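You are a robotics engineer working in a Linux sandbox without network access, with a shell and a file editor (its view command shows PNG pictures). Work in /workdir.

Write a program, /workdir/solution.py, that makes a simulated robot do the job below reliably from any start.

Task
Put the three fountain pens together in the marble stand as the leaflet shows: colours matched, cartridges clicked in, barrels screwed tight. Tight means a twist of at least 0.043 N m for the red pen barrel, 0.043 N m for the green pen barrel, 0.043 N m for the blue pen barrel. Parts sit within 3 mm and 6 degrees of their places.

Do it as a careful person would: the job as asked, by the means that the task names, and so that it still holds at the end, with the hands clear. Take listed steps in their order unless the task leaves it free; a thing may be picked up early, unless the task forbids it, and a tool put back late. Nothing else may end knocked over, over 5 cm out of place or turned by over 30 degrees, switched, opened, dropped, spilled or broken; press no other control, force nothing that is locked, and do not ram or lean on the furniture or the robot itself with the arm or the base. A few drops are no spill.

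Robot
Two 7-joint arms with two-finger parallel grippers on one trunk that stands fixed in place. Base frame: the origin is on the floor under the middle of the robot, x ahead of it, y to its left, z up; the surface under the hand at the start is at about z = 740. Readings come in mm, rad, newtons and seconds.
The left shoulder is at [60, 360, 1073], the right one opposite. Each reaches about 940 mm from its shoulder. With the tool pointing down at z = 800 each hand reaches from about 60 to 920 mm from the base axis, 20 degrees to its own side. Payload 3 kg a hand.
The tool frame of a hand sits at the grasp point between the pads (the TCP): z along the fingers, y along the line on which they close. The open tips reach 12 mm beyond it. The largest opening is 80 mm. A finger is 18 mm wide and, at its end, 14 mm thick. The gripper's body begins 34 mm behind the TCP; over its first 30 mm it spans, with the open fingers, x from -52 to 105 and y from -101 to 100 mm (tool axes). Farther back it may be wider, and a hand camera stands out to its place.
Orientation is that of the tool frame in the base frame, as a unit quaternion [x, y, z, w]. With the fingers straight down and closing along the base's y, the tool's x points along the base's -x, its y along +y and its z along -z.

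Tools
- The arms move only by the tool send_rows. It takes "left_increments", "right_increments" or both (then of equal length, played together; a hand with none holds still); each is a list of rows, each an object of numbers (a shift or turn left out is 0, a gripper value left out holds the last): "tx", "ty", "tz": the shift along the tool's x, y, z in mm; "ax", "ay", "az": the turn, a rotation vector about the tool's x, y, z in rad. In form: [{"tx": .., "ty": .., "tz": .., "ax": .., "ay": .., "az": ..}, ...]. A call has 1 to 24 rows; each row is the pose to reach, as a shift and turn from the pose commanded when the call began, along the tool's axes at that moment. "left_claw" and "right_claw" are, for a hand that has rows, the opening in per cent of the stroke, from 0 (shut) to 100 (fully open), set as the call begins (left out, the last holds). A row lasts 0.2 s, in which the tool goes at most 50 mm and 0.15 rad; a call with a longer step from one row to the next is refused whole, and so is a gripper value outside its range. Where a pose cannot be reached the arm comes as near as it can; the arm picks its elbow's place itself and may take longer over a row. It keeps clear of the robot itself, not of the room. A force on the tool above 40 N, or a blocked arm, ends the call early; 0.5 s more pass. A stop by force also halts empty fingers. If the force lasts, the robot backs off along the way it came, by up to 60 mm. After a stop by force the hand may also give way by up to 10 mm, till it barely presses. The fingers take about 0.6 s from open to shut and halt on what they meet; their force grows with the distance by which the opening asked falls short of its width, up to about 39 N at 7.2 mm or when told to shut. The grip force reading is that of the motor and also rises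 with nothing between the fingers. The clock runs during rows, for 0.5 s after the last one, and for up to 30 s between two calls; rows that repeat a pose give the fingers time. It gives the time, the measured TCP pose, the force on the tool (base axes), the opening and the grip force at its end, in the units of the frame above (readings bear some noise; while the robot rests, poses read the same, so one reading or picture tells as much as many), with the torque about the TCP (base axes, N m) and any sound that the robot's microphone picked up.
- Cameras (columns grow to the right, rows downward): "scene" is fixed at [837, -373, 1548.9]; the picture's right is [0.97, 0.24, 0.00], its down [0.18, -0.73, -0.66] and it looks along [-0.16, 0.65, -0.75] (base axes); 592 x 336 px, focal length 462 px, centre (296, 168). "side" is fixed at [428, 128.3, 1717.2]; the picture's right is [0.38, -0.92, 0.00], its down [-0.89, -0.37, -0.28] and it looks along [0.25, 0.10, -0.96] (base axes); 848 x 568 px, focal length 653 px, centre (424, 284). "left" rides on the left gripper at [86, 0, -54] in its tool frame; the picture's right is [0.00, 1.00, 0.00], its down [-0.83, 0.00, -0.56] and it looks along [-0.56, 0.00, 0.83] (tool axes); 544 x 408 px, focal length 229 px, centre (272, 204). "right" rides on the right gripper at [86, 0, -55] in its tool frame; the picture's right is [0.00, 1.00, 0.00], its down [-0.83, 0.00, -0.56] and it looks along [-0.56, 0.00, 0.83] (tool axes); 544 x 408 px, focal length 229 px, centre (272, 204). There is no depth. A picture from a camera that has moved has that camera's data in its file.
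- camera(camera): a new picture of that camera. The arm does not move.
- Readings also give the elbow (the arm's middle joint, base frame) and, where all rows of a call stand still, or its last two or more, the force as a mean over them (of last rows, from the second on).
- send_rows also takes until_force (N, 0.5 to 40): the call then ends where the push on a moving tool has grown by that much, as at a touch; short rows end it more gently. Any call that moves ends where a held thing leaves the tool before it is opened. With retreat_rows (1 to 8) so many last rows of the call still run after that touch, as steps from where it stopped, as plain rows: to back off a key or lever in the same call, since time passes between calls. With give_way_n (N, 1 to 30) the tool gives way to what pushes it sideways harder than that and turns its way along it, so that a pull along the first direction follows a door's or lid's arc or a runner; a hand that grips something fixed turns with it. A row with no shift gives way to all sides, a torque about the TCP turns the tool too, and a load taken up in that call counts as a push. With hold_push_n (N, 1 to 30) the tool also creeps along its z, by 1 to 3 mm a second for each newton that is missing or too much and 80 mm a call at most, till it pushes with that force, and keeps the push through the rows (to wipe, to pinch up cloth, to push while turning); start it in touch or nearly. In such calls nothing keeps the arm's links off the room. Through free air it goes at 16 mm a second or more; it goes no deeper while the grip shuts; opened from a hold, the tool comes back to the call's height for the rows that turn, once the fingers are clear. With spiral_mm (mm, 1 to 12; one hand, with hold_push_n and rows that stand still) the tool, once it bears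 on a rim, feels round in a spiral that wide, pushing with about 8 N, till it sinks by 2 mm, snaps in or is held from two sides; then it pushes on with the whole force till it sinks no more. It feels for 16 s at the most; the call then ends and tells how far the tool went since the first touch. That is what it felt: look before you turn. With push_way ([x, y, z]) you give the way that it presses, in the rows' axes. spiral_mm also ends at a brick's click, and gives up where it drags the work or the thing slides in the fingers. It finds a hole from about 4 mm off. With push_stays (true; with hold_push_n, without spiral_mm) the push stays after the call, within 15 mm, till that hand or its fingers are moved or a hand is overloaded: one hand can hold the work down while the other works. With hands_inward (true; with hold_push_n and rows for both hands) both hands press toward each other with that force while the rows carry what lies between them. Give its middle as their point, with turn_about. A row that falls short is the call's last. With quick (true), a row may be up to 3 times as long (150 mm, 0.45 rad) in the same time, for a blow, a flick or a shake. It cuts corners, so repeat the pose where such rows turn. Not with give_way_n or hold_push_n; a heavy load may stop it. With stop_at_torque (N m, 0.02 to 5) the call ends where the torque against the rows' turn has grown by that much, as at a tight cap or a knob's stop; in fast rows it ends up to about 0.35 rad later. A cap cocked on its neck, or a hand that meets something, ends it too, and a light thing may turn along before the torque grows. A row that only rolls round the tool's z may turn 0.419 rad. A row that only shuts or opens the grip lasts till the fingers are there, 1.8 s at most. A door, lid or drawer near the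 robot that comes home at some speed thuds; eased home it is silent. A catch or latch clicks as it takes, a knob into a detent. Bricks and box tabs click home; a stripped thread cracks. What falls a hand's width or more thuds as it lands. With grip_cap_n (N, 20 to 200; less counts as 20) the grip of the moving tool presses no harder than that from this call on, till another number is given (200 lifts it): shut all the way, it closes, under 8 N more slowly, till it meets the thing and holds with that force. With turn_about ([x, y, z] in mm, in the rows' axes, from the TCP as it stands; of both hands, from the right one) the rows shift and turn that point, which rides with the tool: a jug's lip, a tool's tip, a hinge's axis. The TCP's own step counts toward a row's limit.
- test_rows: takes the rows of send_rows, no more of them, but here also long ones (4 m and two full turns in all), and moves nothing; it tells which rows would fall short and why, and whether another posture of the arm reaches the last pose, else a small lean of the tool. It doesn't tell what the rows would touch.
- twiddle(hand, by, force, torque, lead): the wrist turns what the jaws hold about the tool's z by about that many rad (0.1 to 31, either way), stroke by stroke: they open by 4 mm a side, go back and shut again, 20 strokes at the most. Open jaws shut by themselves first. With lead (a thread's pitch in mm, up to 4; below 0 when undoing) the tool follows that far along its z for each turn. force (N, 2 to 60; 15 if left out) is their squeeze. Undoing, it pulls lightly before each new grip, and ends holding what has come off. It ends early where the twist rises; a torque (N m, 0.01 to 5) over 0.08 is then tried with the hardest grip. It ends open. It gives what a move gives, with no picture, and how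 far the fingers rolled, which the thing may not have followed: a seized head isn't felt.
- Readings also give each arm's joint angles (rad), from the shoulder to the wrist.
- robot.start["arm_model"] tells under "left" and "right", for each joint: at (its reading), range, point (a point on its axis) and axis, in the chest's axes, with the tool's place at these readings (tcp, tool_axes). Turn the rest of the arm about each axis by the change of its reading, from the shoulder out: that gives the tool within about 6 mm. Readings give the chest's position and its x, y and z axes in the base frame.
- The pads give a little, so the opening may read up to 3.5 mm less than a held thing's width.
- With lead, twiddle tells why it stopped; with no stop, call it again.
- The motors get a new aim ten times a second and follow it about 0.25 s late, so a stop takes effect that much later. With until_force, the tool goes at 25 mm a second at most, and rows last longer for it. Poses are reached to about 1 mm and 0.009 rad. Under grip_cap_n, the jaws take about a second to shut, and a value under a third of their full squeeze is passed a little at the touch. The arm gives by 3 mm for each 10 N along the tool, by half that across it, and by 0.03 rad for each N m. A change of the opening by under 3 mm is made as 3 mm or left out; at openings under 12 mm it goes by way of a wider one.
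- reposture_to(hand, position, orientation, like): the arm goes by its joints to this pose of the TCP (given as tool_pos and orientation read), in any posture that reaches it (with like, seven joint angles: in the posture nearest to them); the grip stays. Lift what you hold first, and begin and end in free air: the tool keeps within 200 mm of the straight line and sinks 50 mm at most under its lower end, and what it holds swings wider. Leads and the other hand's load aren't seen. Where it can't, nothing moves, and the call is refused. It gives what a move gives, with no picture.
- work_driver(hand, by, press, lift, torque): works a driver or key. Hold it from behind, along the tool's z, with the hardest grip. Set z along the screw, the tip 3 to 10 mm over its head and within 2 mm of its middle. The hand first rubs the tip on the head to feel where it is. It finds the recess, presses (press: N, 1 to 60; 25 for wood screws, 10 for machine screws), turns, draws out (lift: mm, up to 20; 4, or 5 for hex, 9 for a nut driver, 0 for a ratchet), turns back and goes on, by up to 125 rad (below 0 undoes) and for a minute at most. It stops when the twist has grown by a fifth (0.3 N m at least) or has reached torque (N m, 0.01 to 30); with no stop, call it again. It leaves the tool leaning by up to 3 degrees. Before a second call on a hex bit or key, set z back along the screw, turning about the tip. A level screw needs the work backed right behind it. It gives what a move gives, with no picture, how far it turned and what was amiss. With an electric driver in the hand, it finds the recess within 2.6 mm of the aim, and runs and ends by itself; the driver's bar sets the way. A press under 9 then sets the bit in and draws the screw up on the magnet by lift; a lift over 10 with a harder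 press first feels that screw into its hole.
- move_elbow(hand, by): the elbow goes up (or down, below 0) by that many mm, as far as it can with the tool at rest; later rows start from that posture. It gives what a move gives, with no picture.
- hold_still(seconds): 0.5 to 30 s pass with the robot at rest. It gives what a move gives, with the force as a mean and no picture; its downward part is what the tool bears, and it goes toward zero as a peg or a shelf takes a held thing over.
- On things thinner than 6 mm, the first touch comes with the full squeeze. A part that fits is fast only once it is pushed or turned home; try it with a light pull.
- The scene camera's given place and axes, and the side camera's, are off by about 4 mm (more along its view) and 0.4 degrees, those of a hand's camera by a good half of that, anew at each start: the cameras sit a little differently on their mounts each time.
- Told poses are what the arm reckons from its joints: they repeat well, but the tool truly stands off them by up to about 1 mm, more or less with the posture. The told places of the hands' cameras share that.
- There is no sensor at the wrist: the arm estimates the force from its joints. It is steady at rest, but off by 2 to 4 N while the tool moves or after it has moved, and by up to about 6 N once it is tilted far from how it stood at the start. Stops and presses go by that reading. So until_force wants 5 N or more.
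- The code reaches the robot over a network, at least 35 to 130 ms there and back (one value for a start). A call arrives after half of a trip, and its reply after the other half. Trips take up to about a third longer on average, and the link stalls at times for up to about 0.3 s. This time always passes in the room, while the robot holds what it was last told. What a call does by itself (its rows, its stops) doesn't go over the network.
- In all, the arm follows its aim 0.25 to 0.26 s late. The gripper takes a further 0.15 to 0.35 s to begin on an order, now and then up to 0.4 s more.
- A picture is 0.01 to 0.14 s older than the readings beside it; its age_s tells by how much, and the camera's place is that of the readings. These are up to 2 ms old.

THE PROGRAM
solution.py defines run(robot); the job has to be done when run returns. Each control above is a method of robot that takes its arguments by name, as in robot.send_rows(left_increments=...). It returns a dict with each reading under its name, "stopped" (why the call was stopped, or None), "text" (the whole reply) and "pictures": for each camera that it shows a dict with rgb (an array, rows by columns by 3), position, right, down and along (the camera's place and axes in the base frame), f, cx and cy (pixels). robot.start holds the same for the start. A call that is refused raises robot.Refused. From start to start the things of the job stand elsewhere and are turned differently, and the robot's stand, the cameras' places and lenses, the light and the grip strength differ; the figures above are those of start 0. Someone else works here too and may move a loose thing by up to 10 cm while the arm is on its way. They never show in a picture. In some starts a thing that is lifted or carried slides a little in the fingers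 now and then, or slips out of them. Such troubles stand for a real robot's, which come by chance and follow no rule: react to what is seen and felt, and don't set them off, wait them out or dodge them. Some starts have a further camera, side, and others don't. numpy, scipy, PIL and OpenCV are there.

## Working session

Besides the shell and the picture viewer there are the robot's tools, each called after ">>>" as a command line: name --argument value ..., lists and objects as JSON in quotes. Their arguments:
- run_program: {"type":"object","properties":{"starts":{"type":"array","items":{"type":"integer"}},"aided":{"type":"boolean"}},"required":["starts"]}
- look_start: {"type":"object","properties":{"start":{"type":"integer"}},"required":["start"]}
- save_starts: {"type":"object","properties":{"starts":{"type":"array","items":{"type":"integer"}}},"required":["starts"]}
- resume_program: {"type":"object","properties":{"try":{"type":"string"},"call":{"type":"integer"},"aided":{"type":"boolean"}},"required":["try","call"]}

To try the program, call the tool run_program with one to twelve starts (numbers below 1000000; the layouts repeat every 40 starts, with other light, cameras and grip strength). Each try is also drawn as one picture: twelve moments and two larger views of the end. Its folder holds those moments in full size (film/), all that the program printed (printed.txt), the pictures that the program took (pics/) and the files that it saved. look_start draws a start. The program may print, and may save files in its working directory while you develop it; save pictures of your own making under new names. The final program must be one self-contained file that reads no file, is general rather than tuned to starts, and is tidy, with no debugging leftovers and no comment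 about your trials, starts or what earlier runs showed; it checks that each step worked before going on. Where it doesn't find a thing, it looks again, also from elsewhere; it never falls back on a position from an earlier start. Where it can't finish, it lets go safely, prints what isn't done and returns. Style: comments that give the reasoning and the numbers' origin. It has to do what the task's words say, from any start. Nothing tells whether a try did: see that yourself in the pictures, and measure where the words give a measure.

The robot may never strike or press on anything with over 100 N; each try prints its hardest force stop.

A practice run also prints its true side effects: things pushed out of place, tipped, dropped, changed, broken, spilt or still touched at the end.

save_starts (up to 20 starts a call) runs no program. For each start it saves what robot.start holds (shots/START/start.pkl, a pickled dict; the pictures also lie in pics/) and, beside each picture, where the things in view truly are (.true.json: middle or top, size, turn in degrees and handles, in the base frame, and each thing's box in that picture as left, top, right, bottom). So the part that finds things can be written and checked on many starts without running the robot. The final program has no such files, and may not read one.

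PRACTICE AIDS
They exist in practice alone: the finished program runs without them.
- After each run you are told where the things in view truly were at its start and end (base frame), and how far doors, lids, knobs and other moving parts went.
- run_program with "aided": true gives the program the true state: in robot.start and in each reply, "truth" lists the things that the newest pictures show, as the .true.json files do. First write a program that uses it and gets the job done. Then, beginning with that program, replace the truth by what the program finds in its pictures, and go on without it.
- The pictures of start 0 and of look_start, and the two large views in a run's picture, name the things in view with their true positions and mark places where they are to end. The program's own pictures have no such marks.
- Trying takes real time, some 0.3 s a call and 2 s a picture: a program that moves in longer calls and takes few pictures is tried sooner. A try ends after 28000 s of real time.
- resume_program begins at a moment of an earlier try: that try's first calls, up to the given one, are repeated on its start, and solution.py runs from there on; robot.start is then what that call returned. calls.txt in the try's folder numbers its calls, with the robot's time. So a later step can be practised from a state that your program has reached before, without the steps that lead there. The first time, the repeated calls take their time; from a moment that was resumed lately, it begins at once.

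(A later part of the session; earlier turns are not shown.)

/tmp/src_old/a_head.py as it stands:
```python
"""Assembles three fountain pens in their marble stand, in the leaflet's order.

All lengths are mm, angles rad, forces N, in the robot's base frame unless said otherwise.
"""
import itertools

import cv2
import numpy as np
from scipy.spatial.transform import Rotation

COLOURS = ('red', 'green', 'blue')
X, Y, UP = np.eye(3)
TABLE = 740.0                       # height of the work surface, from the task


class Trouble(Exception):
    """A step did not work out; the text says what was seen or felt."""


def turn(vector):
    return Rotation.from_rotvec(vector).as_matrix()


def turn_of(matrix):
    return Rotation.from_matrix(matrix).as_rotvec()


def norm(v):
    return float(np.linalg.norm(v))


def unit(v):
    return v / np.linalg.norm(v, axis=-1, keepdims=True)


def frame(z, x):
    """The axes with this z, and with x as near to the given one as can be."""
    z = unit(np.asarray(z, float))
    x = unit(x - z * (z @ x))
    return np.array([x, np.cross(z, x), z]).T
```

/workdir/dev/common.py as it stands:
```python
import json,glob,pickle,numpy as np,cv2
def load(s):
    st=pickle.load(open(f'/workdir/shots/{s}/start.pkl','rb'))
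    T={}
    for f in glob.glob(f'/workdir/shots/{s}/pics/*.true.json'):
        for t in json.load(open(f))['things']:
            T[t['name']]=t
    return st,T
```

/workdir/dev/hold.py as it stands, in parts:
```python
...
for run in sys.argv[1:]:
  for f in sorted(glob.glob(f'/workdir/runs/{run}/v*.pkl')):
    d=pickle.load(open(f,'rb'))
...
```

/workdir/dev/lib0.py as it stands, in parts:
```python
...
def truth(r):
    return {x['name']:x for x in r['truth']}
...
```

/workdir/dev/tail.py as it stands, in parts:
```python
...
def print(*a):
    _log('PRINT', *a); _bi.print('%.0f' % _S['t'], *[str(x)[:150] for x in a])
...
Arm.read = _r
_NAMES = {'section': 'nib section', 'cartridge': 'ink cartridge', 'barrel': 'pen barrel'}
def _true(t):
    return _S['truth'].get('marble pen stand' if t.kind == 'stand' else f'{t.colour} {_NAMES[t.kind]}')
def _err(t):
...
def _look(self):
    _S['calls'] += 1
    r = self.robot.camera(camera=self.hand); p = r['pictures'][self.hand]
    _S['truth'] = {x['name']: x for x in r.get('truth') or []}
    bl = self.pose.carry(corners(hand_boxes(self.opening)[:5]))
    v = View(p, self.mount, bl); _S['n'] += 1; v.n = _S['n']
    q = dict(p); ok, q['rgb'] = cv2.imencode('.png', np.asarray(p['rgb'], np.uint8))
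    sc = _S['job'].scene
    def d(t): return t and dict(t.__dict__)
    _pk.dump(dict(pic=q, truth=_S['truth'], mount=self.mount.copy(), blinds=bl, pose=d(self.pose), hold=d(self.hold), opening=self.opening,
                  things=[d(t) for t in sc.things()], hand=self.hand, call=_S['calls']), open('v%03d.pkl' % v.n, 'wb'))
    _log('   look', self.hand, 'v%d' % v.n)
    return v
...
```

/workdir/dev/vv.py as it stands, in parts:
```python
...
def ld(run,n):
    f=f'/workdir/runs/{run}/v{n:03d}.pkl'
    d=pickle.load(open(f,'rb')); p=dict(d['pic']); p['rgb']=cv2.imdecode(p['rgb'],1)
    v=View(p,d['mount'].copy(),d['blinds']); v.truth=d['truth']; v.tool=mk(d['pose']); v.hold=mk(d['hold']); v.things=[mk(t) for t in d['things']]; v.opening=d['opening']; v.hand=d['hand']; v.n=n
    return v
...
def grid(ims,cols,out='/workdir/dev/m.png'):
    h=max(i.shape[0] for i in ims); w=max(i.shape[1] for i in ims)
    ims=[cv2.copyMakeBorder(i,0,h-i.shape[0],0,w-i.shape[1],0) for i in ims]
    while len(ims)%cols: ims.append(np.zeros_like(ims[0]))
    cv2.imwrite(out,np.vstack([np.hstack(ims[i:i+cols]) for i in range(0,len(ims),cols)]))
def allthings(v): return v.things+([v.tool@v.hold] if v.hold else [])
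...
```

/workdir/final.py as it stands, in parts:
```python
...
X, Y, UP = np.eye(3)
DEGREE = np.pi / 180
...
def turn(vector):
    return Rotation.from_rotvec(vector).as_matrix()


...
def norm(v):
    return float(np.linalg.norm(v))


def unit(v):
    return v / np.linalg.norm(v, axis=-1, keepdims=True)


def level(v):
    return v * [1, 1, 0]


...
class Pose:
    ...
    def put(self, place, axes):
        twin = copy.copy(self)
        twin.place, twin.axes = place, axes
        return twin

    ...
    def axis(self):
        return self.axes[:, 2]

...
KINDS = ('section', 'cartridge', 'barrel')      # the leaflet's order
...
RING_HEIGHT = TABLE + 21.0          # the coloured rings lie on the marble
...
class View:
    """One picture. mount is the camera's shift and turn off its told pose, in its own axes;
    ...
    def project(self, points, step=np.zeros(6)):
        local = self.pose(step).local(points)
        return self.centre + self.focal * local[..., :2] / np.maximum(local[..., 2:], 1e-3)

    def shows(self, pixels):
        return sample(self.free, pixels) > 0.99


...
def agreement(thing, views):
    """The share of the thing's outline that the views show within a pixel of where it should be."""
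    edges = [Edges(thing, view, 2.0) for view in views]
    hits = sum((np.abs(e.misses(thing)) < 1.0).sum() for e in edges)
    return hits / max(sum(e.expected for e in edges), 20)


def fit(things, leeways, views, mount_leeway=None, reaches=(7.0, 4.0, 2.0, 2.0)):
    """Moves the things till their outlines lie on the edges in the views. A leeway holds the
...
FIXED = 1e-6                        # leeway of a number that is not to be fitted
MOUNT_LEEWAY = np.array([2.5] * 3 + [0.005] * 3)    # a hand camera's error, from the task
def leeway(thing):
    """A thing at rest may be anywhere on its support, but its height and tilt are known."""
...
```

View /workdir/dev/m.png

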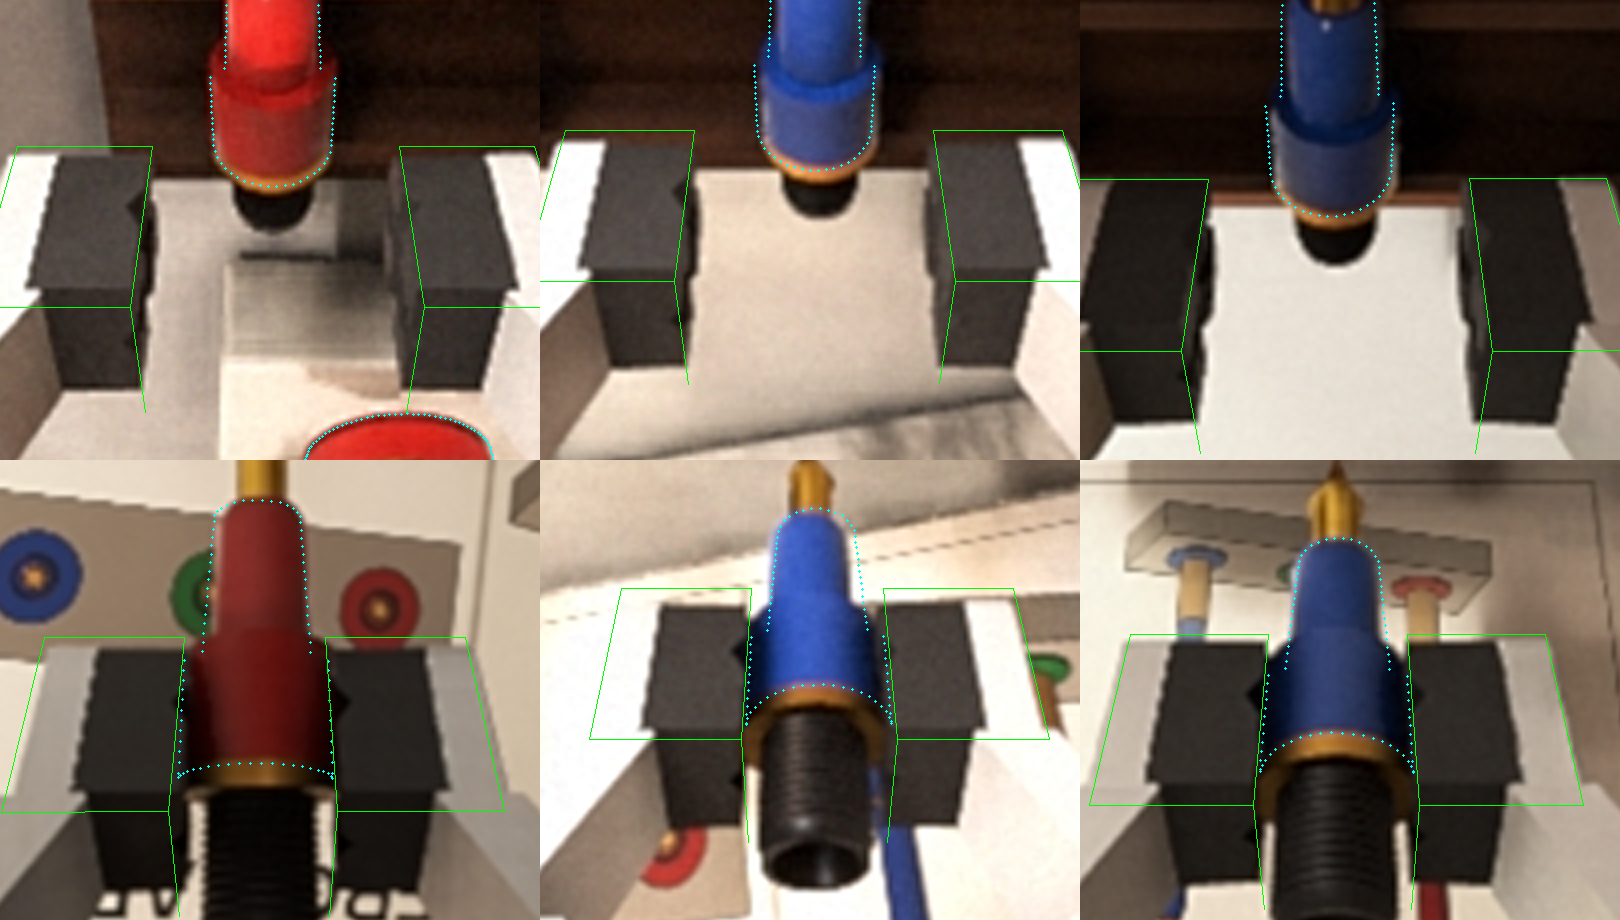

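```bash
cd /workdir/dev; cat > ev.py <<'E'
import sys
import vv
from vv import *
import collections
N={'section': 'nib section', 'cartridge': 'ink cartridge', 'barrel': 'pen barrel'}
exec(sys.argv[1]); vv.RING_HEIGHT=RING_HEIGHT
acc=collections.defaultdict(list)
for run in sys.argv[2:]:
    n=len(glob.glob(f'/workdir/runs/{run}/v*.pkl')); V=[ld(run,i) for i in range(1,n+1)]
    mount=np.zeros(6)
    for v in V: v.mount=mount
    st=[t for t in V[5].things if t.kind=='stand'][0]; st.place[2]=RING_HEIGHT
    fit([st],[leeway(st)],V[3:6],MOUNT_LEEWAY); print(run,mount[:3],mount[3:]/DEGREE)
    for v in V[6:]:
        if v.hand!='left' or v.tool.axis[2]>-.7: continue
        for t in allthings(v):
            x=v.truth.get('marble pen stand' if t.kind=='stand' else f'{t.colour} {N[t.kind]}')
            if not x or norm(t.place-v.tool.place)>(130 if t.kind=='stand' else 110) or not v.shows(v.project(t.place[None]))[0]: continue
            held=v.hold and t.name==v.hold.name
            if t.pivot and not held and any(o.colour==t.colour and o.pivot and KINDS.index(o.kind)>KINDS.index(t.kind) for o in v.things): continue
            true=np.array(x['centre'])
            if t.kind=='stand': true[2]=RING_HEIGHT
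            t=t.put(true,t.axes); L=leeway(t); 
            if held: L=np.array([5,5,1e-3,.005,.005,FIXED]); 
            elif t.pivot: L=np.array([5,5,1e-3,.005,.005,FIXED])
            s,=fit([t],[L],[v])
            if agreement(s,[v])<.4: continue
            e=(s.place-true); ax=unit(level(v.tool.axes[:,0]))
            acc[t.kind,'held' if held else 'seated' if t.pivot else 'loose'].append([e@ax,e@v.tool.axes[:,1],e[2],agreement(s,[v])])
for k in sorted(acc): print(k,len(acc[k]),np.mean(acc[k],0),np.std(acc[k],0))
E
R="017_start1 017_start2 017_start4 017_start3 016_start0"
python3 ev.py "" $R & python3 ev.py "RING_HEIGHT=762.5; PAINT['barrel']=[(-42, 7.35), (15, 7.25), (31, 6.7), (44, 5.2)]; PAINT['section']=[(-11.0, 5.05), (5.0, 5.9), (5.0, 7.7), (17.0, 7.7)]" $R > /tmp/b; wait; cat /tmp/b
```

```text
017_start1 [-0.01 -0.65  2.84] [ 0.12 -0.02 -0.02]
017_start2 [ 0.01  0.33 -1.01] [0.01 0.07 0.05]
017_start4 [ 1.06 -1.94  5.85] [0.14 0.06 0.01]
017_start3 [2.56 0.13 5.58] [-0.05  0.04 -0.03]
016_start0 [ 0.79 -2.64  5.87] [0.24 0.06 0.03]
('barrel', 'held') 6 [ 1.61 -1.25  0.    0.8 ] [0.53 0.3  0.   0.09]
('barrel', 'loose') 12 [ 1.37 -2.02 -0.06  0.94] [1.52 0.57 0.27 0.05]
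('barrel', 'seated') 18 [ 1.39  0.19 -0.    0.8 ] [0.49 0.93 0.   0.11]
('cartridge', 'held') 6 [ 0.62 -0.75 -0.    0.86] [0.22 0.23 0.   0.1 ]
('cartridge', 'loose') 6 [ 2.54 -1.3  -0.23  0.94] [0.82 0.73 0.18 0.04]
('cartridge', 'seated') 9 [ 3.57 -0.28 -0.    0.88] [0.4  0.66 0.   0.04]
('section', 'held') 14 [ 0.8  -0.04  0.    0.49] [0.72 0.62 0.   0.04]
('section', 'loose') 23 [ 1.97 -0.24 -0.26  0.74] [0.88 0.63 0.19 0.07]
('section', 'seated') 20 [ 1.73 -0.02  0.    0.56] [0.96 1.   0.   0.04]
('stand', 'loose') 15 [ 0.55 -0.36 -0.01  0.78] [0.97 0.98 0.05 0.02]
017_start1 [0.   0.08 1.63] [ 0.09 -0.02 -0.02]
017_start2 [ 0.01  1.07 -2.21] [-0.01  0.07  0.05]
017_start4 [ 1.07 -1.23  4.66] [0.11 0.05 0.01]
017_start3 [2.55 0.87 4.38] [-0.08  0.04 -0.03]
016_start0 [ 0.8  -1.93  4.68] [0.22 0.06 0.03]
('barrel', 'held') 6 [ 1.29 -1.25  0.    0.83] [0.71 0.31 0.   0.06]
('barrel', 'loose') 12 [ 1.22 -1.97 -0.01  0.94] [1.51 0.51 0.3  0.06]
('barrel', 'seated') 18 [ 1.04  0.08 -0.    0.79] [0.5  0.97 0.   0.11]
('cartridge', 'held') 6 [-0.49 -0.75  0.    0.89] [0.23 0.21 0.   0.05]
('cartridge', 'loose') 6 [ 1.53 -1.19 -0.1   0.96] [0.55 0.57 0.18 0.03]
('cartridge', 'seated') 9 [ 2.23 -0.58 -0.    0.92] [0.47 0.37 0.   0.02]
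('section', 'held') 19 [-0.61 -0.09  0.    0.51] [1.02 0.72 0.   0.07]
('section', 'loose') 23 [ 0.43 -0.24 -0.19  0.74] [0.88 0.73 0.19 0.07]
('section', 'seated') 20 [ 0.63 -0.45  0.    0.56] [0.88 0.78 0.   0.04]
('stand', 'loose') 15 [ 0.59 -0.36 -0.03  0.78] [0.93 0.98 0.05 0.03]
```

```bash
cd /workdir/runs; f=017_start2/log.txt; awk '$1>279 && $1<297' $f | cut -c1-170 | sed 's/x\[[^]]*\]//; s/elb.*q4 ....//' ; echo; awk '$1>399 && $1<452' $f | cut -c1-170| sed 's/x\[[^]]*\]//; s/q4 ....//'; grep -E "height|plan_stroke" $f | cut -c1-100
```

```text
 279.6 #196       l send [1, 8.0] [765.3 201.  894.4] z[ 20.  -0. -98.]  F [ 1.3 -2.  -1. ] w 6.2 
 280.4 #197       l send [1, 8.0] [766.4 201.8 890.2] z[ 20.   1. -98.]  F [ 1.2 -0.2  0.6] w 6.2 
 281.2 #198       l send [1] [765.  200.8 889.9] z[ 20.   1. -98.]  F [ 1.9 -0.8  0.8] w 6.2 
 281.9 #199       l send [1] [765.  200.6 890. ] z[ 20.  -0. -98.]  F [ 0.7 -0.9  1.6] w 6.2 
 283.6 #200       l send [5, 8.0] [766.3 201.4 881.8] z[ 20.   1. -98.]  F [ 1.7 -1.4  0.1] w 6.2 
 284.5 #201       l send [2, 8.0] [765.9 200.9 877.5] z[ 21.   0. -98.]  F [ 0.2 -1.2  1.8] w 6.2 
 286.7 #202       l send [9, 8.0] [766.  200.7 873.8] z[ 20.   1. -98.]  F [-0.8  0.3  1.7] w 6.2  stopped in row 8 (left hand): the for
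 286.7 #202 click left hand
 288.7 #203       l send [7, 12] [766.8 201.  873.6] z[ 20.   0. -98.]  F [-2.3  0.5 12.8] w 6.2 
 290.6 #204       l send [7, 22] [767.6 200.8 873.3] z[ 21.  -0. -98.]  F [-1.1  0.5 22.5] w 6.2 
 292.6 #205       l send [7, 30] [766.9 200.8 872.2] z[ 22.  -0. -98.]  F [-0.9  1.  29.5] w 6.2  heard: snap
 293.4 #206       l send [1] [765.  200.8 872.3] z[ 21.   0. -98.]  F [ 3.4  1.3 14. ] w 6.2 
 294.2 #207       l send [1] [765.3 200.7 872.3] z[ 21.   0. -98.]  F [1.9 0.1 7.5] w 6.2 
 295.0 #208       l send [1] [764.9 200.7 872.4] z[ 20.   0. -98.]  F [2.8 0.2 3.4] w 6.2 
 295.0 #208 release left hand
 296.2 #209       l send [1, 32.5] [764.3 200.5 871.2] z[ 20.   0. -98.]  F [ 1.1 -2.9  0.8] w 26.2 

 399.4 #297       l send [1, 8.0] [767.1 201.7 958.6] z[   1.   -0. -100.]  F [ 0.2 -2.5  0.8] w 14.1 elb 280.8 
 400.2 #298       l send [1, 8.0] [766.8 200.4 954.5] z[   1.   -0. -100.]  F [ 0.2 -1.8  0.3] w 14.1 elb 281.0 
 401.0 #299       l send [1] [767.3 201.4 954.9] z[   1.   -0. -100.]  F [ 0.7 -1.4 -1.5] w 14.1 elb 281.0 
 401.8 #300       l send [1] [767.1 200.7 954.1] z[   1.   -1. -100.]  F [ 0.9 -1.1  0.7] w 14.1 elb 281.9 
 403.2 #301       l send [4, 8.0] [767.  200.6 946.1] z[   1.   -0. -100.]  F [ 0.4 -0.3  1.1] w 14.1 elb 280.3 
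 406.4 #302       l send [13, 8.0] [767.4 200.8 897.8] z[   1.   -0. -100.]  F [ 0.6 -1.   0.6] w 14.1 elb 276.9 
 408.8 #303       l send [10, 8.0] [766.8 200.8 891.4] z[   1.   -0. -100.]  F [ 1.1 -1.   1.8] w 14.1 elb 276.9  stopped in row 9 (left hand): th
 408.8 #303 release left hand
 409.8 #304       l send [1, 32.5] [766.8 200.8 891.4] z[   1.   -0. -100.]  F [ 1.1 -0.9  1.2] w 26.0 elb 276.9 
 410.8 #305       l send [2] [767.4 201.3 939.8] z[   1.   -1. -100.]  F [ 1.8 -2.3  0.6] w 26.0 elb 281.1 
 410.8 #306    look left v47
 410.8 #306   confirm OK stand@[748.1 265.9 760.9]/[ -0.   0. 100.] moved [-0.   0.1 -0.1] a 0.81 l 0.70 ERR [ -0.9  -1.1 -10.1] true [749.0, 267.0, 771.0] tilt 0 yaw -74
 410.8 #306   confirm OK blue barrel@[767.9 200.7 861.8]/[  2.  -0. 100.] moved [ 0.8  0.1 -1.2] a 0.85 l 0.88 ERR [-0.1 -1.3 -1.2] true [768.0, 202.0, 863.0] tilt 0 yaw 
 410.8 #306 screw blue
 410.8 #306   -> plan_stroke [left hand, [[ 0.   0.  27.4] z[   0.    0. -100.] , [ 0.   0.  27.4] z[   0.    0. -100.] x[-71. -71.   0.], [ 0.   0.  27.
 410.8 #306 park right hand
 412.5 #307       l send [1, 32.5] [767.4 201.6 939.2] z[   1.   -0. -100.]  F [ 1.4 -2.2  0.7] w 26.0 elb 281.1 
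 414.9 #308       l repo [] [767.  200.8 950.3] z[   0.    0. -100.]  F [ 0.6 -2.4 -1.3] w 26.0 elb 277.0 
 414.9 #309    look left v48
 414.9 #309   confirm OK stand@[748.1 265.8 760.9]/[ -0.   0. 100.] moved [-0. -0. -0.] a 0.77 l 0.66 ERR [ -0.9  -1.2 -10.1] true [749.0, 267.0, 771.0] tilt 0 yaw -74.0
 414.9 #309   confirm OK blue barrel@[766.7 201.1 862.1]/[  0.   1. 100.] moved [-0.4  0.5 -0.9] a 0.84 l 0.88 ERR [-1.3 -0.9 -0.9] true [768.0, 202.0, 863.0] tilt 0 yaw 
 414.9 #309   confirm NO blue section@[766.7 200.4 796.6]/[  0.   0. 100.] moved [-0.3 -0.2 -0.4] a 0.44 l 0.84 ERR [-1.3 -1.6 -0.4] true [768.0, 202.0, 797.0] tilt 0 yaw
 414.9 #309   height blue nan
 416.1 #310       l send [1, 8.0] [766.5 200.1 938.6] z[   0.    0. -100.]  F [ 0.1 -2.4 -0.3] w 26.0 elb 276.1 
 417.1 #311       l send [1, 8.0] [767.5 201.  927.6] z[  -1.    0. -100.]  F [ 0.8 -1.9  0.5] w 26.0 elb 275.1 
 417.1 #312    look left v49
 417.1 #312   confirm OK stand@[748.3 266.3 760.9]/[ -0.   0. 100.] moved [ 0.3  0.4 -0. ] a 0.81 l 0.69 ERR [ -0.7  -0.7 -10.1] true [749.0, 267.0, 771.0] tilt 0 yaw -74
 417.1 #312   confirm OK blue barrel@[766.7 200.7 863. ]/[ -0.   1. 100.] moved [-0.7 -0.3 -0. ] a 0.88 l 0.88 ERR [-1.3 -1.3 -0. ] true [768.0, 202.0, 863.0] tilt 0 yaw 
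 417.1 #312   confirm OK blue section@[767.1 200.7 796.5]/[  0.  -0. 100.] moved [-0.2 -0.3 -0.5] a 0.52 l 0.86 ERR [-0.9 -1.3 -0.5] true [768.0, 202.0, 797.0] tilt 0 yaw
 417.1 #312   height blue 66.43
 418.1 #313       l send [1] [767.6 200.8 927.5] z[   0.    0. -100.]  F [ 0.2 -0.7  1.2] w 26.0 elb 275.0 
 418.9 #314       l send [1] [767.5 200.6 926.2] z[  -0.   -1. -100.]  F [ 0.2 -1.3  0.3] w 26.0 elb 276.0 
 420.9 #315       l send [4, 8.0] [767.3 201.4 890.6] z[   0.    0. -100.]  F [ 0.3 -1.9  0.5] w 26.0 elb 273.1 
 422.1 #316       l send [1, 0.0] [767.3 201.5 890.8] z[   0.    0. -100.]  F [ 0.3 -1.8  0.4] w 13.9 elb 273.1 
 427.3 #317       l send [23, 20] [769.  199.5 889.7] z[   0.   -0. -100.]  F [-2.3 -1.9 20.4] w 13.9 elb 327.0 
 428.1 #318       l send [1] [767.2 201.7 889.7] z[   1.    0. -100.]  F [ 3.5 -3.2  9. ] w 13.9 elb 328.1 
 428.9 #319       l send [1] [767.2 202.  889.7] z[   0.    0. -100.]  F [ 3.5 -2.2  4.1] w 13.9 elb 328.1 
 429.7 #320       l send [1] [766.8 201.7 889.8] z[   0.    1. -100.]  F [ 2.9 -1.4  3.5] w 13.9 elb 327.0 
 430.9 #321       l send [1, 32.5] [766.  200.6 887.9] z[   0.    1. -100.]  F [ 0.9 -1.8 -1. ] w 26.0 elb 327.0 
 434.6 #322       l repo [] [766.9 201.1 890.5] z[  -1.   -0. -100.]  F [ 0.6 -1.3  1.1] w 26.0 elb 275.9 
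 435.9 #323       l send [1, 0.0] [766.9 201.1 890.5] z[  -0.   -0. -100.]  F [ 0.6 -1.3  1.1] w 14.1 elb 275.9 
 441.1 #324       l send [23, 20] [768.1 200.3 889.5] z[   1.    0. -100.]  F [-2.4 -1.9 21.6] w 14.1 elb 328.9 
 441.9 #325       l send [1] [766.8 202.3 889.6] z[   1.   -0. -100.]  F [ 1.9 -3.   7.7] w 14.1 elb 330.1 
 442.6 #326       l send [1] [767.  201.9 889.6] z[   1.    0. -100.]  F [ 1.8 -0.3  6.6] w 14.1 elb 330.1 
 443.4 #327       l send [1] [767.3 201.6 889.9] z[   1.    1. -100.]  F [ 0.3 -0.1  3.5] w 14.1 elb 329.0 
 444.6 #328       l send [1, 32.5] [766.6 200.7 887.4] z[   1.    1. -100.]  F [ 0.4 -0.8  1.5] w 26.0 elb 328.9 
 448.3 #329       l repo [] [767.  200.5 890. ] z[  -0.   -0. -100.]  F [ 0.5 -1.  -0.2] w 26.0 elb 276.9 
 449.8 #330       l send [1, 0.0] [766.9 200.6 890. ] z[  -0.   -0. -100.]  F [ 0.3 -1.  -0.2] w 13.9 elb 276.9 
 410.8 #306   -> plan_stroke [left hand, [[ 0.   0.  27.4] z[   0.    0. -100.] x[-61. -79.   0.], [
 414.9 #309   height blue nan
 417.1 #312   height blue 66.43
 627.5 #422   height blue 65.01
 658.4 #445   -> plan_stroke [left hand, [[ 0.   0.  27.4] z[   0.    0. -100.] x[-50. -87.   0.], [
 662.3 #448   height green 65.06
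 664.5 #451   height green 64.51
 873.0 #560   height green nan
 910.2 #587   -> plan_stroke [left hand, [[ 0.   0.  27.4] z[   0.    0. -100.] x[-38. -92.   0.], [
 914.2 #590   height red 65.58
 916.5 #593   height red 65.48
1125.0 #702   height red nan
```

```bash
cd /workdir/runs; ls; grep -l "stop_at_torque" */solution.py; for d in $(grep -l "stop_at_torque" */solution.py | cut -d/ -f1); do echo == $d; grep -n "stop_at_torque" $d/solution.py | cut -c1-220; done
```

```text
003_start1
004_start1
005_start1
006_start1
007_start1
008_start1
009_start1
010_start1
011_start1
012_start1
013_start1
014_start40
014_start42
014_start44
014_start47
014_start49
014_start53
014_start57
014_start63
014_start68
014_start73
015_start13
016_start0
016_start1
017_start1
017_start2
017_start3
017_start4
018_start1
011_start1/solution.py
== 011_start1
136:        r=b.took(robot.send_rows(left_increments=[dict(az=0.06*(i+1)) for i in range(10)],hold_push_n=20,push_stays=True,stop_at_torque=tq),'left',True)
143:        r=b.took(robot.send_rows(left_increments=[dict(az=0.06*(i+1)) for i in range(6)],stop_at_torque=tq),'left',True)
```

```bash
cd /workdir/runs; sed -n 112,160p 011_start1/solution.py | cut -c1-200; grep -v "^$" 011_start1/printed.txt | cut -c1-220 | tail -32; ls 011_start1 012_start1 013_start1; tail -12 013_start1/printed.txt | cut -c1-200
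```

```text
    for k in range(n):
        q,Q=b.pose(h); c,C=b.cmd[h]
        if np.abs(q-p).max()<0.3: break
        b.go(h,c+(p-q)*(0.8 if np.abs(q-p).max()<1.5 else 1))
def tr(b,w=''):
    T=truth(b.last); B=T['blue pen barrel']; N=T['blue nib section']; r=b.last
    print('%.1f'%r['time'],w,'B',B['yaw'],B['tilt'],'sect',N['yaw'],'rel',(N['yaw']-B['yaw'])%360,'P',r['left_tool_pos'],'F',r['left_force'],'M',r['left_moment'],r['stopped'],b.extra(r))
Bot.say=lambda *a:None
def run(robot):
    b=Bot(robot)
    b.look('left')
    S=np.array([743.0,318.5,891.])
    K=Kin(robot.start,'left')
    for t in (1,1,3,3):
        b.took(robot.hold_still(seconds=t)); tr(b,'still%d'%t)
    print(b.last['text'])
    def regrip():
        p,R=b.pose('left'); 
        b.go('left',[S[0],S[1],p[2]+12],claw=24/0.8,hold=3)
        travel(b,'left',[S[0],S[1],890],DOWN,seg=3)
        grip(b,'left',0); tr(b,'grip')
    for tq in (0.02,0.03,0.04,0.05,0.07,0.1):
        r=b.took(robot.send_rows(left_increments=[{}]*5,hold_push_n=20,push_stays=True),'left',True); tr(b,'push')
        b.took(robot.hold_still(seconds=2)); tr(b,'still')
        r=b.took(robot.send_rows(left_increments=[dict(az=0.06*(i+1)) for i in range(10)],hold_push_n=20,push_stays=True,stop_at_torque=tq),'left',True)
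        tr(b,'turn %.2f'%tq)
        b.took(robot.hold_still(seconds=2)); tr(b,'still')
        if tq in (0.03,0.05): regrip()
    regrip()
    b.go('left',claw=30,hold=3)
    for tq in (0.02,0.03,0.04,0.06):
        r=b.took(robot.send_rows(left_increments=[dict(az=0.06*(i+1)) for i in range(6)],stop_at_torque=tq),'left',True)
        tr(b,'free %.2f'%tq)
        b.took(robot.hold_still(seconds=2)); tr(b,'still')
288.0 still B 15.0 2 sect 71.0 rel 56.0 P [746.4, 318.8, 890.4] F [-0.5, -1.4, 2.1] M [0.15, 0.0, 0.23] None []
289.6 push B 15.0 4 sect 71.0 rel 56.0 P [749.2, 318.6, 889.7] F [-0.8, 0.0, 20.0] M [0.02, 0.01, 0.22] None []
292.1 still B 15.0 4 sect 71.0 rel 56.0 P [749.2, 318.6, 889.7] F [-0.6, -0.1, 19.8] M [0.02, 0.0, 0.22] None []
293.1 turn 0.03 B 14.0 4 sect 70.0 rel 56.0 P [749.0, 318.9, 890.0] F [-0.5, 0.7, 1.4] M [-0.04, 0.06, 0.09] stopped in row 2 (left hand): the torque grew by the amount asked; the commanded pose is now the measured one [
295.6 still B 14.0 4 sect 70.0 rel 56.0 P [749.0, 318.7, 890.0] F [-0.3, 0.8, 0.5] M [-0.06, 0.06, 0.08] None []
299.1 grip B 13.0 0 sect 70.0 rel 57.0 P [742.8, 318.2, 889.9] F [-0.3, -0.8, 0.1] M [-0.02, -0.07, 0.15] None []
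300.6 push B 14.0 2 sect 70.0 rel 56.0 P [745.5, 318.5, 889.7] F [-0.1, -0.6, 20.1] M [-0.02, -0.04, 0.12] None []
303.2 still B 14.0 2 sect 70.0 rel 56.0 P [745.6, 318.4, 889.7] F [0.0, -0.7, 20.2] M [-0.02, -0.06, 0.13] None []
304.1 turn 0.04 B 13.0 2 sect 70.0 rel 57.0 P [745.4, 318.4, 889.9] F [-0.7, -0.1, 0.7] M [0.01, -0.12, 0.14] stopped in row 2 (left hand): the torque grew by the amount asked; the commanded pose is now the measured one 
306.7 still B 13.0 2 sect 69.0 rel 56.0 P [745.4, 318.4, 889.9] F [-0.8, -0.2, 0.5] M [0.02, -0.13, 0.15] None []
308.3 push B 13.0 4 sect 70.0 rel 57.0 P [748.3, 318.2, 889.5] F [-0.9, -0.8, 19.6] M [0.1, -0.08, 0.11] None []
310.9 still B 13.0 4 sect 70.0 rel 57.0 P [748.3, 318.2, 889.5] F [-0.7, -0.9, 19.5] M [0.12, -0.07, 0.11] None []
311.8 turn 0.05 B 13.0 4 sect 69.0 rel 56.0 P [748.7, 318.7, 889.7] F [-0.2, 0.3, 0.6] M [0.08, 0.03, 0.15] stopped in row 2 (left hand): the torque grew by the amount asked; the commanded pose is now the measured one ['
314.3 still B 13.0 4 sect 69.0 rel 56.0 P [748.8, 318.5, 889.7] F [-0.2, 0.5, 0.4] M [0.07, 0.06, 0.15] None []
317.8 grip B 13.0 0 sect 69.0 rel 56.0 P [743.0, 318.5, 890.0] F [0.2, 0.2, -0.5] M [-0.05, 0.01, 0.08] None []
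319.3 push B 13.0 2 sect 69.0 rel 56.0 P [745.7, 318.5, 889.6] F [-0.6, 0.7, 19.8] M [-0.08, 0.08, 0.11] None []
321.9 still B 13.0 2 sect 69.0 rel 56.0 P [745.9, 318.5, 889.6] F [-0.2, 0.7, 19.5] M [-0.08, 0.03, 0.11] None []
322.8 turn 0.07 B 13.0 2 sect 69.0 rel 56.0 P [745.6, 319.0, 889.7] F [-1.0, 0.2, 0.6] M [0.0, 0.0, 0.1] stopped in row 2 (left hand): the torque grew by the amount asked; the commanded pose is now the measured one ['sto
325.4 still B 13.0 2 sect 69.0 rel 56.0 P [746.2, 318.6, 889.7] F [-1.0, 0.4, 1.1] M [0.05, -0.03, 0.12] None []
327.0 push B 13.0 4 sect 69.0 rel 56.0 P [749.0, 318.5, 889.3] F [-1.7, -0.3, 20.1] M [-0.02, -0.08, 0.12] None []
329.6 still B 13.0 4 sect 69.0 rel 56.0 P [748.9, 318.5, 889.3] F [-1.1, -0.3, 20.0] M [0.03, -0.21, 0.12] None []
330.6 turn 0.10 B 11.0 4 sect 67.0 rel 56.0 P [748.6, 318.8, 889.5] F [0.2, -1.0, 0.7] M [-0.02, 0.01, 0.08] stopped in row 3 (left hand): the torque grew by the amount asked; the commanded pose is now the measured one [
333.1 still B 11.0 4 sect 67.0 rel 56.0 P [748.7, 318.7, 889.5] F [0.2, -0.7, -0.1] M [0.0, 0.02, 0.08] None []
336.6 grip B 11.0 0 sect 67.0 rel 56.0 P [743.6, 318.3, 890.0] F [0.4, -0.1, 0.6] M [0.01, -0.02, 0.25] None []
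340.1 free 0.02 B 11.0 0 sect 67.0 rel 56.0 P [743.3, 318.4, 890.2] F [0.3, -0.4, 0.3] M [0.06, 0.03, 0.11] None []
342.7 still B 11.0 0 sect 67.0 rel 56.0 P [743.4, 318.5, 890.2] F [0.4, -0.4, 0.4] M [0.04, 0.03, 0.11] None []
344.6 free 0.03 B 11.0 0 sect 67.0 rel 56.0 P [743.1, 318.9, 890.0] F [0.6, 0.8, -0.4] M [-0.14, 0.04, 0.0] None []
347.1 still B 11.0 0 sect 67.0 rel 56.0 P [743.1, 318.5, 890.0] F [0.5, 0.5, -0.2] M [-0.14, 0.03, 0.04] None []
348.1 free 0.04 B 11.0 0 sect 67.0 rel 56.0 P [743.0, 318.5, 889.9] F [0.7, -0.5, 0.2] M [0.12, 0.01, 0.05] stopped in row 3 (left hand): the torque grew by the amount asked; the commanded pose is now the measured one ['
350.7 still B 11.0 0 sect 67.0 rel 56.0 P [743.1, 318.4, 890.0] F [0.7, -0.6, 0.1] M [0.13, 0.02, 0.04] None []
351.8 free 0.06 B 11.0 0 sect 67.0 rel 56.0 P [743.0, 318.2, 890.0] F [0.2, -0.4, -0.3] M [0.09, -0.01, -0.02] stopped in row 3 (left hand): the torque grew by the amount asked; the commanded pose is now the measured one
354.4 still B 11.0 0 sect 67.0 rel 56.0 P [743.0, 318.1, 890.1] F [0.3, -0.4, -0.4] M [0.09, 0.0, -0.02] None []
011_start1:
calls.txt
film
film.png
pics
printed.txt
solution.py
v01_left.pkl

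012_start1:
calls.txt
film
film.png
pics
printed.txt
solution.py
v01_left.pkl
v02_left.pkl
v03_right.pkl

013_start1:
calls.txt
film
film.png
pics
printed.txt
solution.py
z axis [ 0.42  0.   -0.91] x [-0.91  0.   -0.42]
62.1 at blue pen barrel [732.0, 21.0, 805.0] -160.0 0 P [730.4, 21.5, 833.2] F [0.4, 0.2, -0.1] w 30.0 0.1 []
63.4 shut blue pen barrel [732.0, 21.0, 805.0] -160.0 1 P [730.8, 20.8, 833.0] F [0.3, 0.5, 1.1] w 14.1 40.8 []
65.1 up blue pen barrel [731.0, 21.0, 895.0] -160.0 1 P [730.1, 21.5, 922.9] F [0.5, 0.6, -1.6] w 14.1 40.9 []
66.7 up blue pen barrel [731.0, 21.0, 896.0] -160.0 1 P [730.2, 21.3, 923.6] F [-0.2, -0.1, 1.1] w 14.1 41.0 []
70.9 back blue pen barrel [732.0, 20.0, 807.0] -160.0 1 P [730.8, 20.6, 834.8] F [-0.2, -0.1, 0.4] w 14.1 41.1 []
77.8 shut marble pen stand [737.0, 250.0, 771.0] 85.0 0 P [736.9, 251.1, 793.0] F [-1.2, 2.1, 2.2] w 16.8 41.1 []
79.3 drag marble pen stand [737.0, 279.0, 771.0] 84.0 0 P [736.8, 279.5, 792.9] F [1.7, -2.8, -1.1] w 16.8 40.7 []
80.7 drag marble pen stand [737.0, 309.0, 771.0] 84.0 0 P [736.6, 309.9, 792.5] F [1.7, -3.2, 0.0] w 16.8 41.3 []
82.2 drag marble pen stand [737.0, 339.0, 771.0] 84.0 0 P [737.3, 340.3, 792.6] F [1.6, -3.1, -1.3] w 16.8 41.2 []
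83.7 drag marble pen stand [737.0, 370.0, 771.0] 84.0 0 P [736.4, 370.9, 792.4] F [-0.9, -2.6, -0.5] w 16.8 41.1 []
86.6 lift marble pen stand [737.0, 370.0, 780.0] 84.0 0 P [736.7, 371.0, 801.1] F [0.1, 0.2, -8.9] w 16.8 41.1 []
```

```bash
cd /workdir/dev; python3 - <<'E'
from common import *
import collections
C=collections.Counter()
for s in range(40):
    st,T=load(s); C.update(T.keys())
    L=T.get('shop door lever'); S=T['marble pen stand']
    secs=[T[c+' nib section']['centre'] for c in ('red','green','blue') if c+' nib section' in T]
    bars=[T[c+' pen barrel']['centre'] for c in ('red','green','blue') if c+' pen barrel' in T]
    f=lambda a:','.join('%d'%x for x in a)
    print(s,'lev',L and f(L['centre'][:2]),L and L['yaw'],'st',f(S['centre'][:2]),'sec',f(np.mean(secs,0)[:2]),'bar',f(np.mean(bars,0)[:2]),'L',f(st['left_tool_pos']),'R',f(st['right_tool_pos']),'ch',f(st['chest position']))
print(list(C)); st,T=load(1); print(T['shop door lever']); st,T=load(3); print(T['shop door'])
E
```

```text
Traceback (most recent call last):
  File "<stdin>", line 10, in <module>
KeyError: 'yaw'
```

```bash
cd /workdir/dev; python3 - <<'E'
from common import *
import collections
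C=collections.Counter()
for s in range(40):
    st,T=load(s); C.update(T.keys())
    L=T.get('shop door lever'); S=T['marble pen stand']
    secs=[T[c+' nib section']['centre'] for c in ('red','green','blue') if c+' nib section' in T]
    bars=[T[c+' pen barrel']['centre'] for c in ('red','green','blue') if c+' pen barrel' in T]
    f=lambda a:','.join('%d'%x for x in a)
    print(s,'lev',L and f(L['centre'][:2]),'st',f(S['centre'][:2]),'sec',f(np.mean(secs,0)[:2]),'bar',f(np.mean(bars,0)[:2]),'L',f(st['left_tool_pos']),'R',f(st['right_tool_pos']))
print(list(C)); st,T=load(1); print(T['shop door lever']); st,T=load(3); print(T['shop door'])
E
```

```text
0 lev 389,572 st 797,98 sec 744,359 bar 716,94 L 466,273,1073 R 619,-169,1080
1 lev 389,572 st 737,251 sec 629,215 bar 732,21 L 493,318,1050 R 664,-172,1035
2 lev 389,572 st 749,268 sec 570,299 bar 696,61 L 412,328,1081 R 429,-558,988
3 lev 389,622 st 800,274 sec 669,403 bar 634,173 L 400,439,1064 R 663,-22,1065
4 lev 389,672 st 792,423 sec 576,378 bar 761,190 L 441,514,1011 R 483,-37,991
5 lev 389,572 st 749,191 sec 641,276 bar 645,38 L 466,334,1049 R 533,-87,994
6 lev 389,572 st 798,94 sec 665,299 bar 635,103 L 528,378,1015 R 591,-104,1005
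7 lev 891,342 st 846,-211 sec 820,-18 bar 660,-234 L 621,146,1057 R 421,-304,989
8 lev 389,572 st 742,5 sec 661,327 bar 626,111 L 458,330,1009 R 648,-199,1060
9 lev 821,271 st 911,-183 sec 732,-71 bar 605,-294 L 661,33,1055 R 397,-343,1027
10 lev None st 785,136 sec 640,423 bar 641,76 L 459,302,1001 R 408,-36,1064
11 lev 389,622 st 790,226 sec 605,400 bar 720,18 L 578,364,1034 R 419,-575,988
12 lev 389,572 st 803,175 sec 717,392 bar 684,83 L 543,409,1089 R 511,-113,1085
13 lev 389,572 st 771,170 sec 741,387 bar 777,-33 L 517,320,1069 R 524,-91,1026
14 lev 389,622 st 754,327 sec 592,348 bar 725,120 L 363,380,1026 R 406,-56,1085
15 lev 389,672 st 753,373 sec 595,436 bar 750,88 L 440,420,1015 R 531,22,1013
16 lev 389,572 st 765,137 sec 672,337 bar 624,-12 L 448,341,1040 R 515,-122,1074
17 lev 389,572 st 700,139 sec 734,378 bar 728,-22 L 554,394,1010 R 507,-105,1089
18 lev 389,572 st 791,112 sec 742,394 bar 633,78 L 439,295,991 R 512,-125,1018
19 lev 389,572 st 744,214 sec 609,306 bar 731,-16 L 512,378,1066 R 638,-177,1088
20 lev 389,672 st 787,238 sec 614,439 bar 674,112 L 536,413,991 R 479,-74,1031
21 lev 389,622 st 710,194 sec 679,358 bar 669,17 L 527,349,1000 R 538,-119,1032
22 lev 389,572 st 763,153 sec 701,356 bar 642,98 L 470,407,1091 R 575,-136,1033
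23 lev None st 670,-447 sec 751,-128 bar 574,-286 L 409,-36,1061 R 342,-427,1042
24 lev 389,572 st 749,232 sec 635,236 bar 743,-56 L 581,312,998 R 620,-179,1038
25 lev 389,622 st 780,235 sec 721,452 bar 622,95 L 460,458,1014 R 484,3,1085
26 lev 389,672 st 777,324 sec 625,346 bar 641,133 L 417,333,1009 R 568,-40,1064
27 lev None st 794,165 sec 654,197 bar 641,-42 L 567,390,1018 R 629,-177,1011
28 lev None st 778,187 sec 595,213 bar 649,-16 L 590,308,1059 R 621,-159,997
29 lev 389,572 st 743,187 sec 587,330 bar 661,-21 L 560,277,1005 R 626,-108,1041
30 lev 389,572 st 791,15 sec 675,267 bar 655,10 L 624,315,1020 R 635,-238,1071
31 lev 389,672 st 772,227 sec 591,407 bar 637,131 L 518,423,1091 R 479,-75,1005
32 lev 389,622 st 761,335 sec 596,262 bar 621,87 L 472,363,1027 R 558,-29,1017
33 lev 389,572 st 777,-16 sec 751,306 bar 649,93 L 434,304,1050 R 626,-184,1070
34 lev 389,572 st 759,0 sec 622,299 bar 640,102 L 527,305,1076 R 674,-161,1083
35 lev 750,200 st 806,-313 sec 730,-116 bar 613,-320 L 551,17,1043 R 442,-487,1078
36 lev 389,672 st 777,176 sec 614,390 bar 643,188 L 434,384,1030 R 485,0,1077
37 lev 389,572 st 732,268 sec 627,269 bar 642,-34 L 526,383,1004 R 479,-75,994
38 lev 389,572 st 816,356 sec 611,254 bar 677,44 L 456,377,1037 R 480,-70,992
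39 lev 389,572 st 751,1 sec 739,235 bar 662,54 L 570,285,989 R 616,-200,1090
['marble pen stand', 'red nib section', 'green nib section', 'blue nib section', 'red ink cartridge', 'red pen barrel', 'green ink cartridge', 'green pen barrel', 'blue ink cartridge', 'blue pen barrel', 'shop door lever', 'dispenser cheek', 'spindle knob', 'tape rail', 'tape spindle', 'orange tape roll', 'teal tape roll', 'pen rest', 'green tape roll', 'shop door', 'peg block', 'pink tape roll']
{'name': 'shop door lever', 'centre': [389.0, 572.0, 1021.0], 'handles': [[358.0, 494.0, 1022.0]], 'moves': 'turns', 'axis': [0.0, -1.0, 0.0], 'pivot': [428.0, 552.0, 1020.0], 'now': -0.0, 'shut_open': [0.0, 40.0]}
{'name': 'shop door', 'centre': [100.0, 622.0, 999.0], 'handles': [[372.0, 542.0, 978.0]], 'moves': 'turns', 'axis': [0.0, 0.0, -1.0], 'pivot': [-292.0, 598.0, 1000.0], 'now': 0.0, 'shut_open': [0.0, 100.0], 'box': [308, 0, 544, 401]}
```

```bash
cd /workdir/dev; python3 - <<'E'
from vv import *
from common import load
ims=[]
for s in (0,38,12,17,33,9):
    st,T=load(s); p=st['pictures']['scene']; im=cv2.resize(np.ascontiguousarray(p['rgb'][...,::-1]),None,fx=1.3,fy=1.3)
    v=View(p,np.zeros(6))
    R=turn(UP*(-np.pi/4 if s==9 else 0))
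    for x in range(850,1001,50):
        P=v.project(np.array([[x,-400,740],[x,540,740]])@R.T)*1.3; cv2.polylines(im,[P.astype(np.int32)],False,(0,255,0) if x%100 else (0,0,255),1)
    cv2.putText(im,str(s),(4,16),0,0.5,(0,255,255),1); ims.append(im)
grid(ims,2)
E
```

```text
(no output)
```

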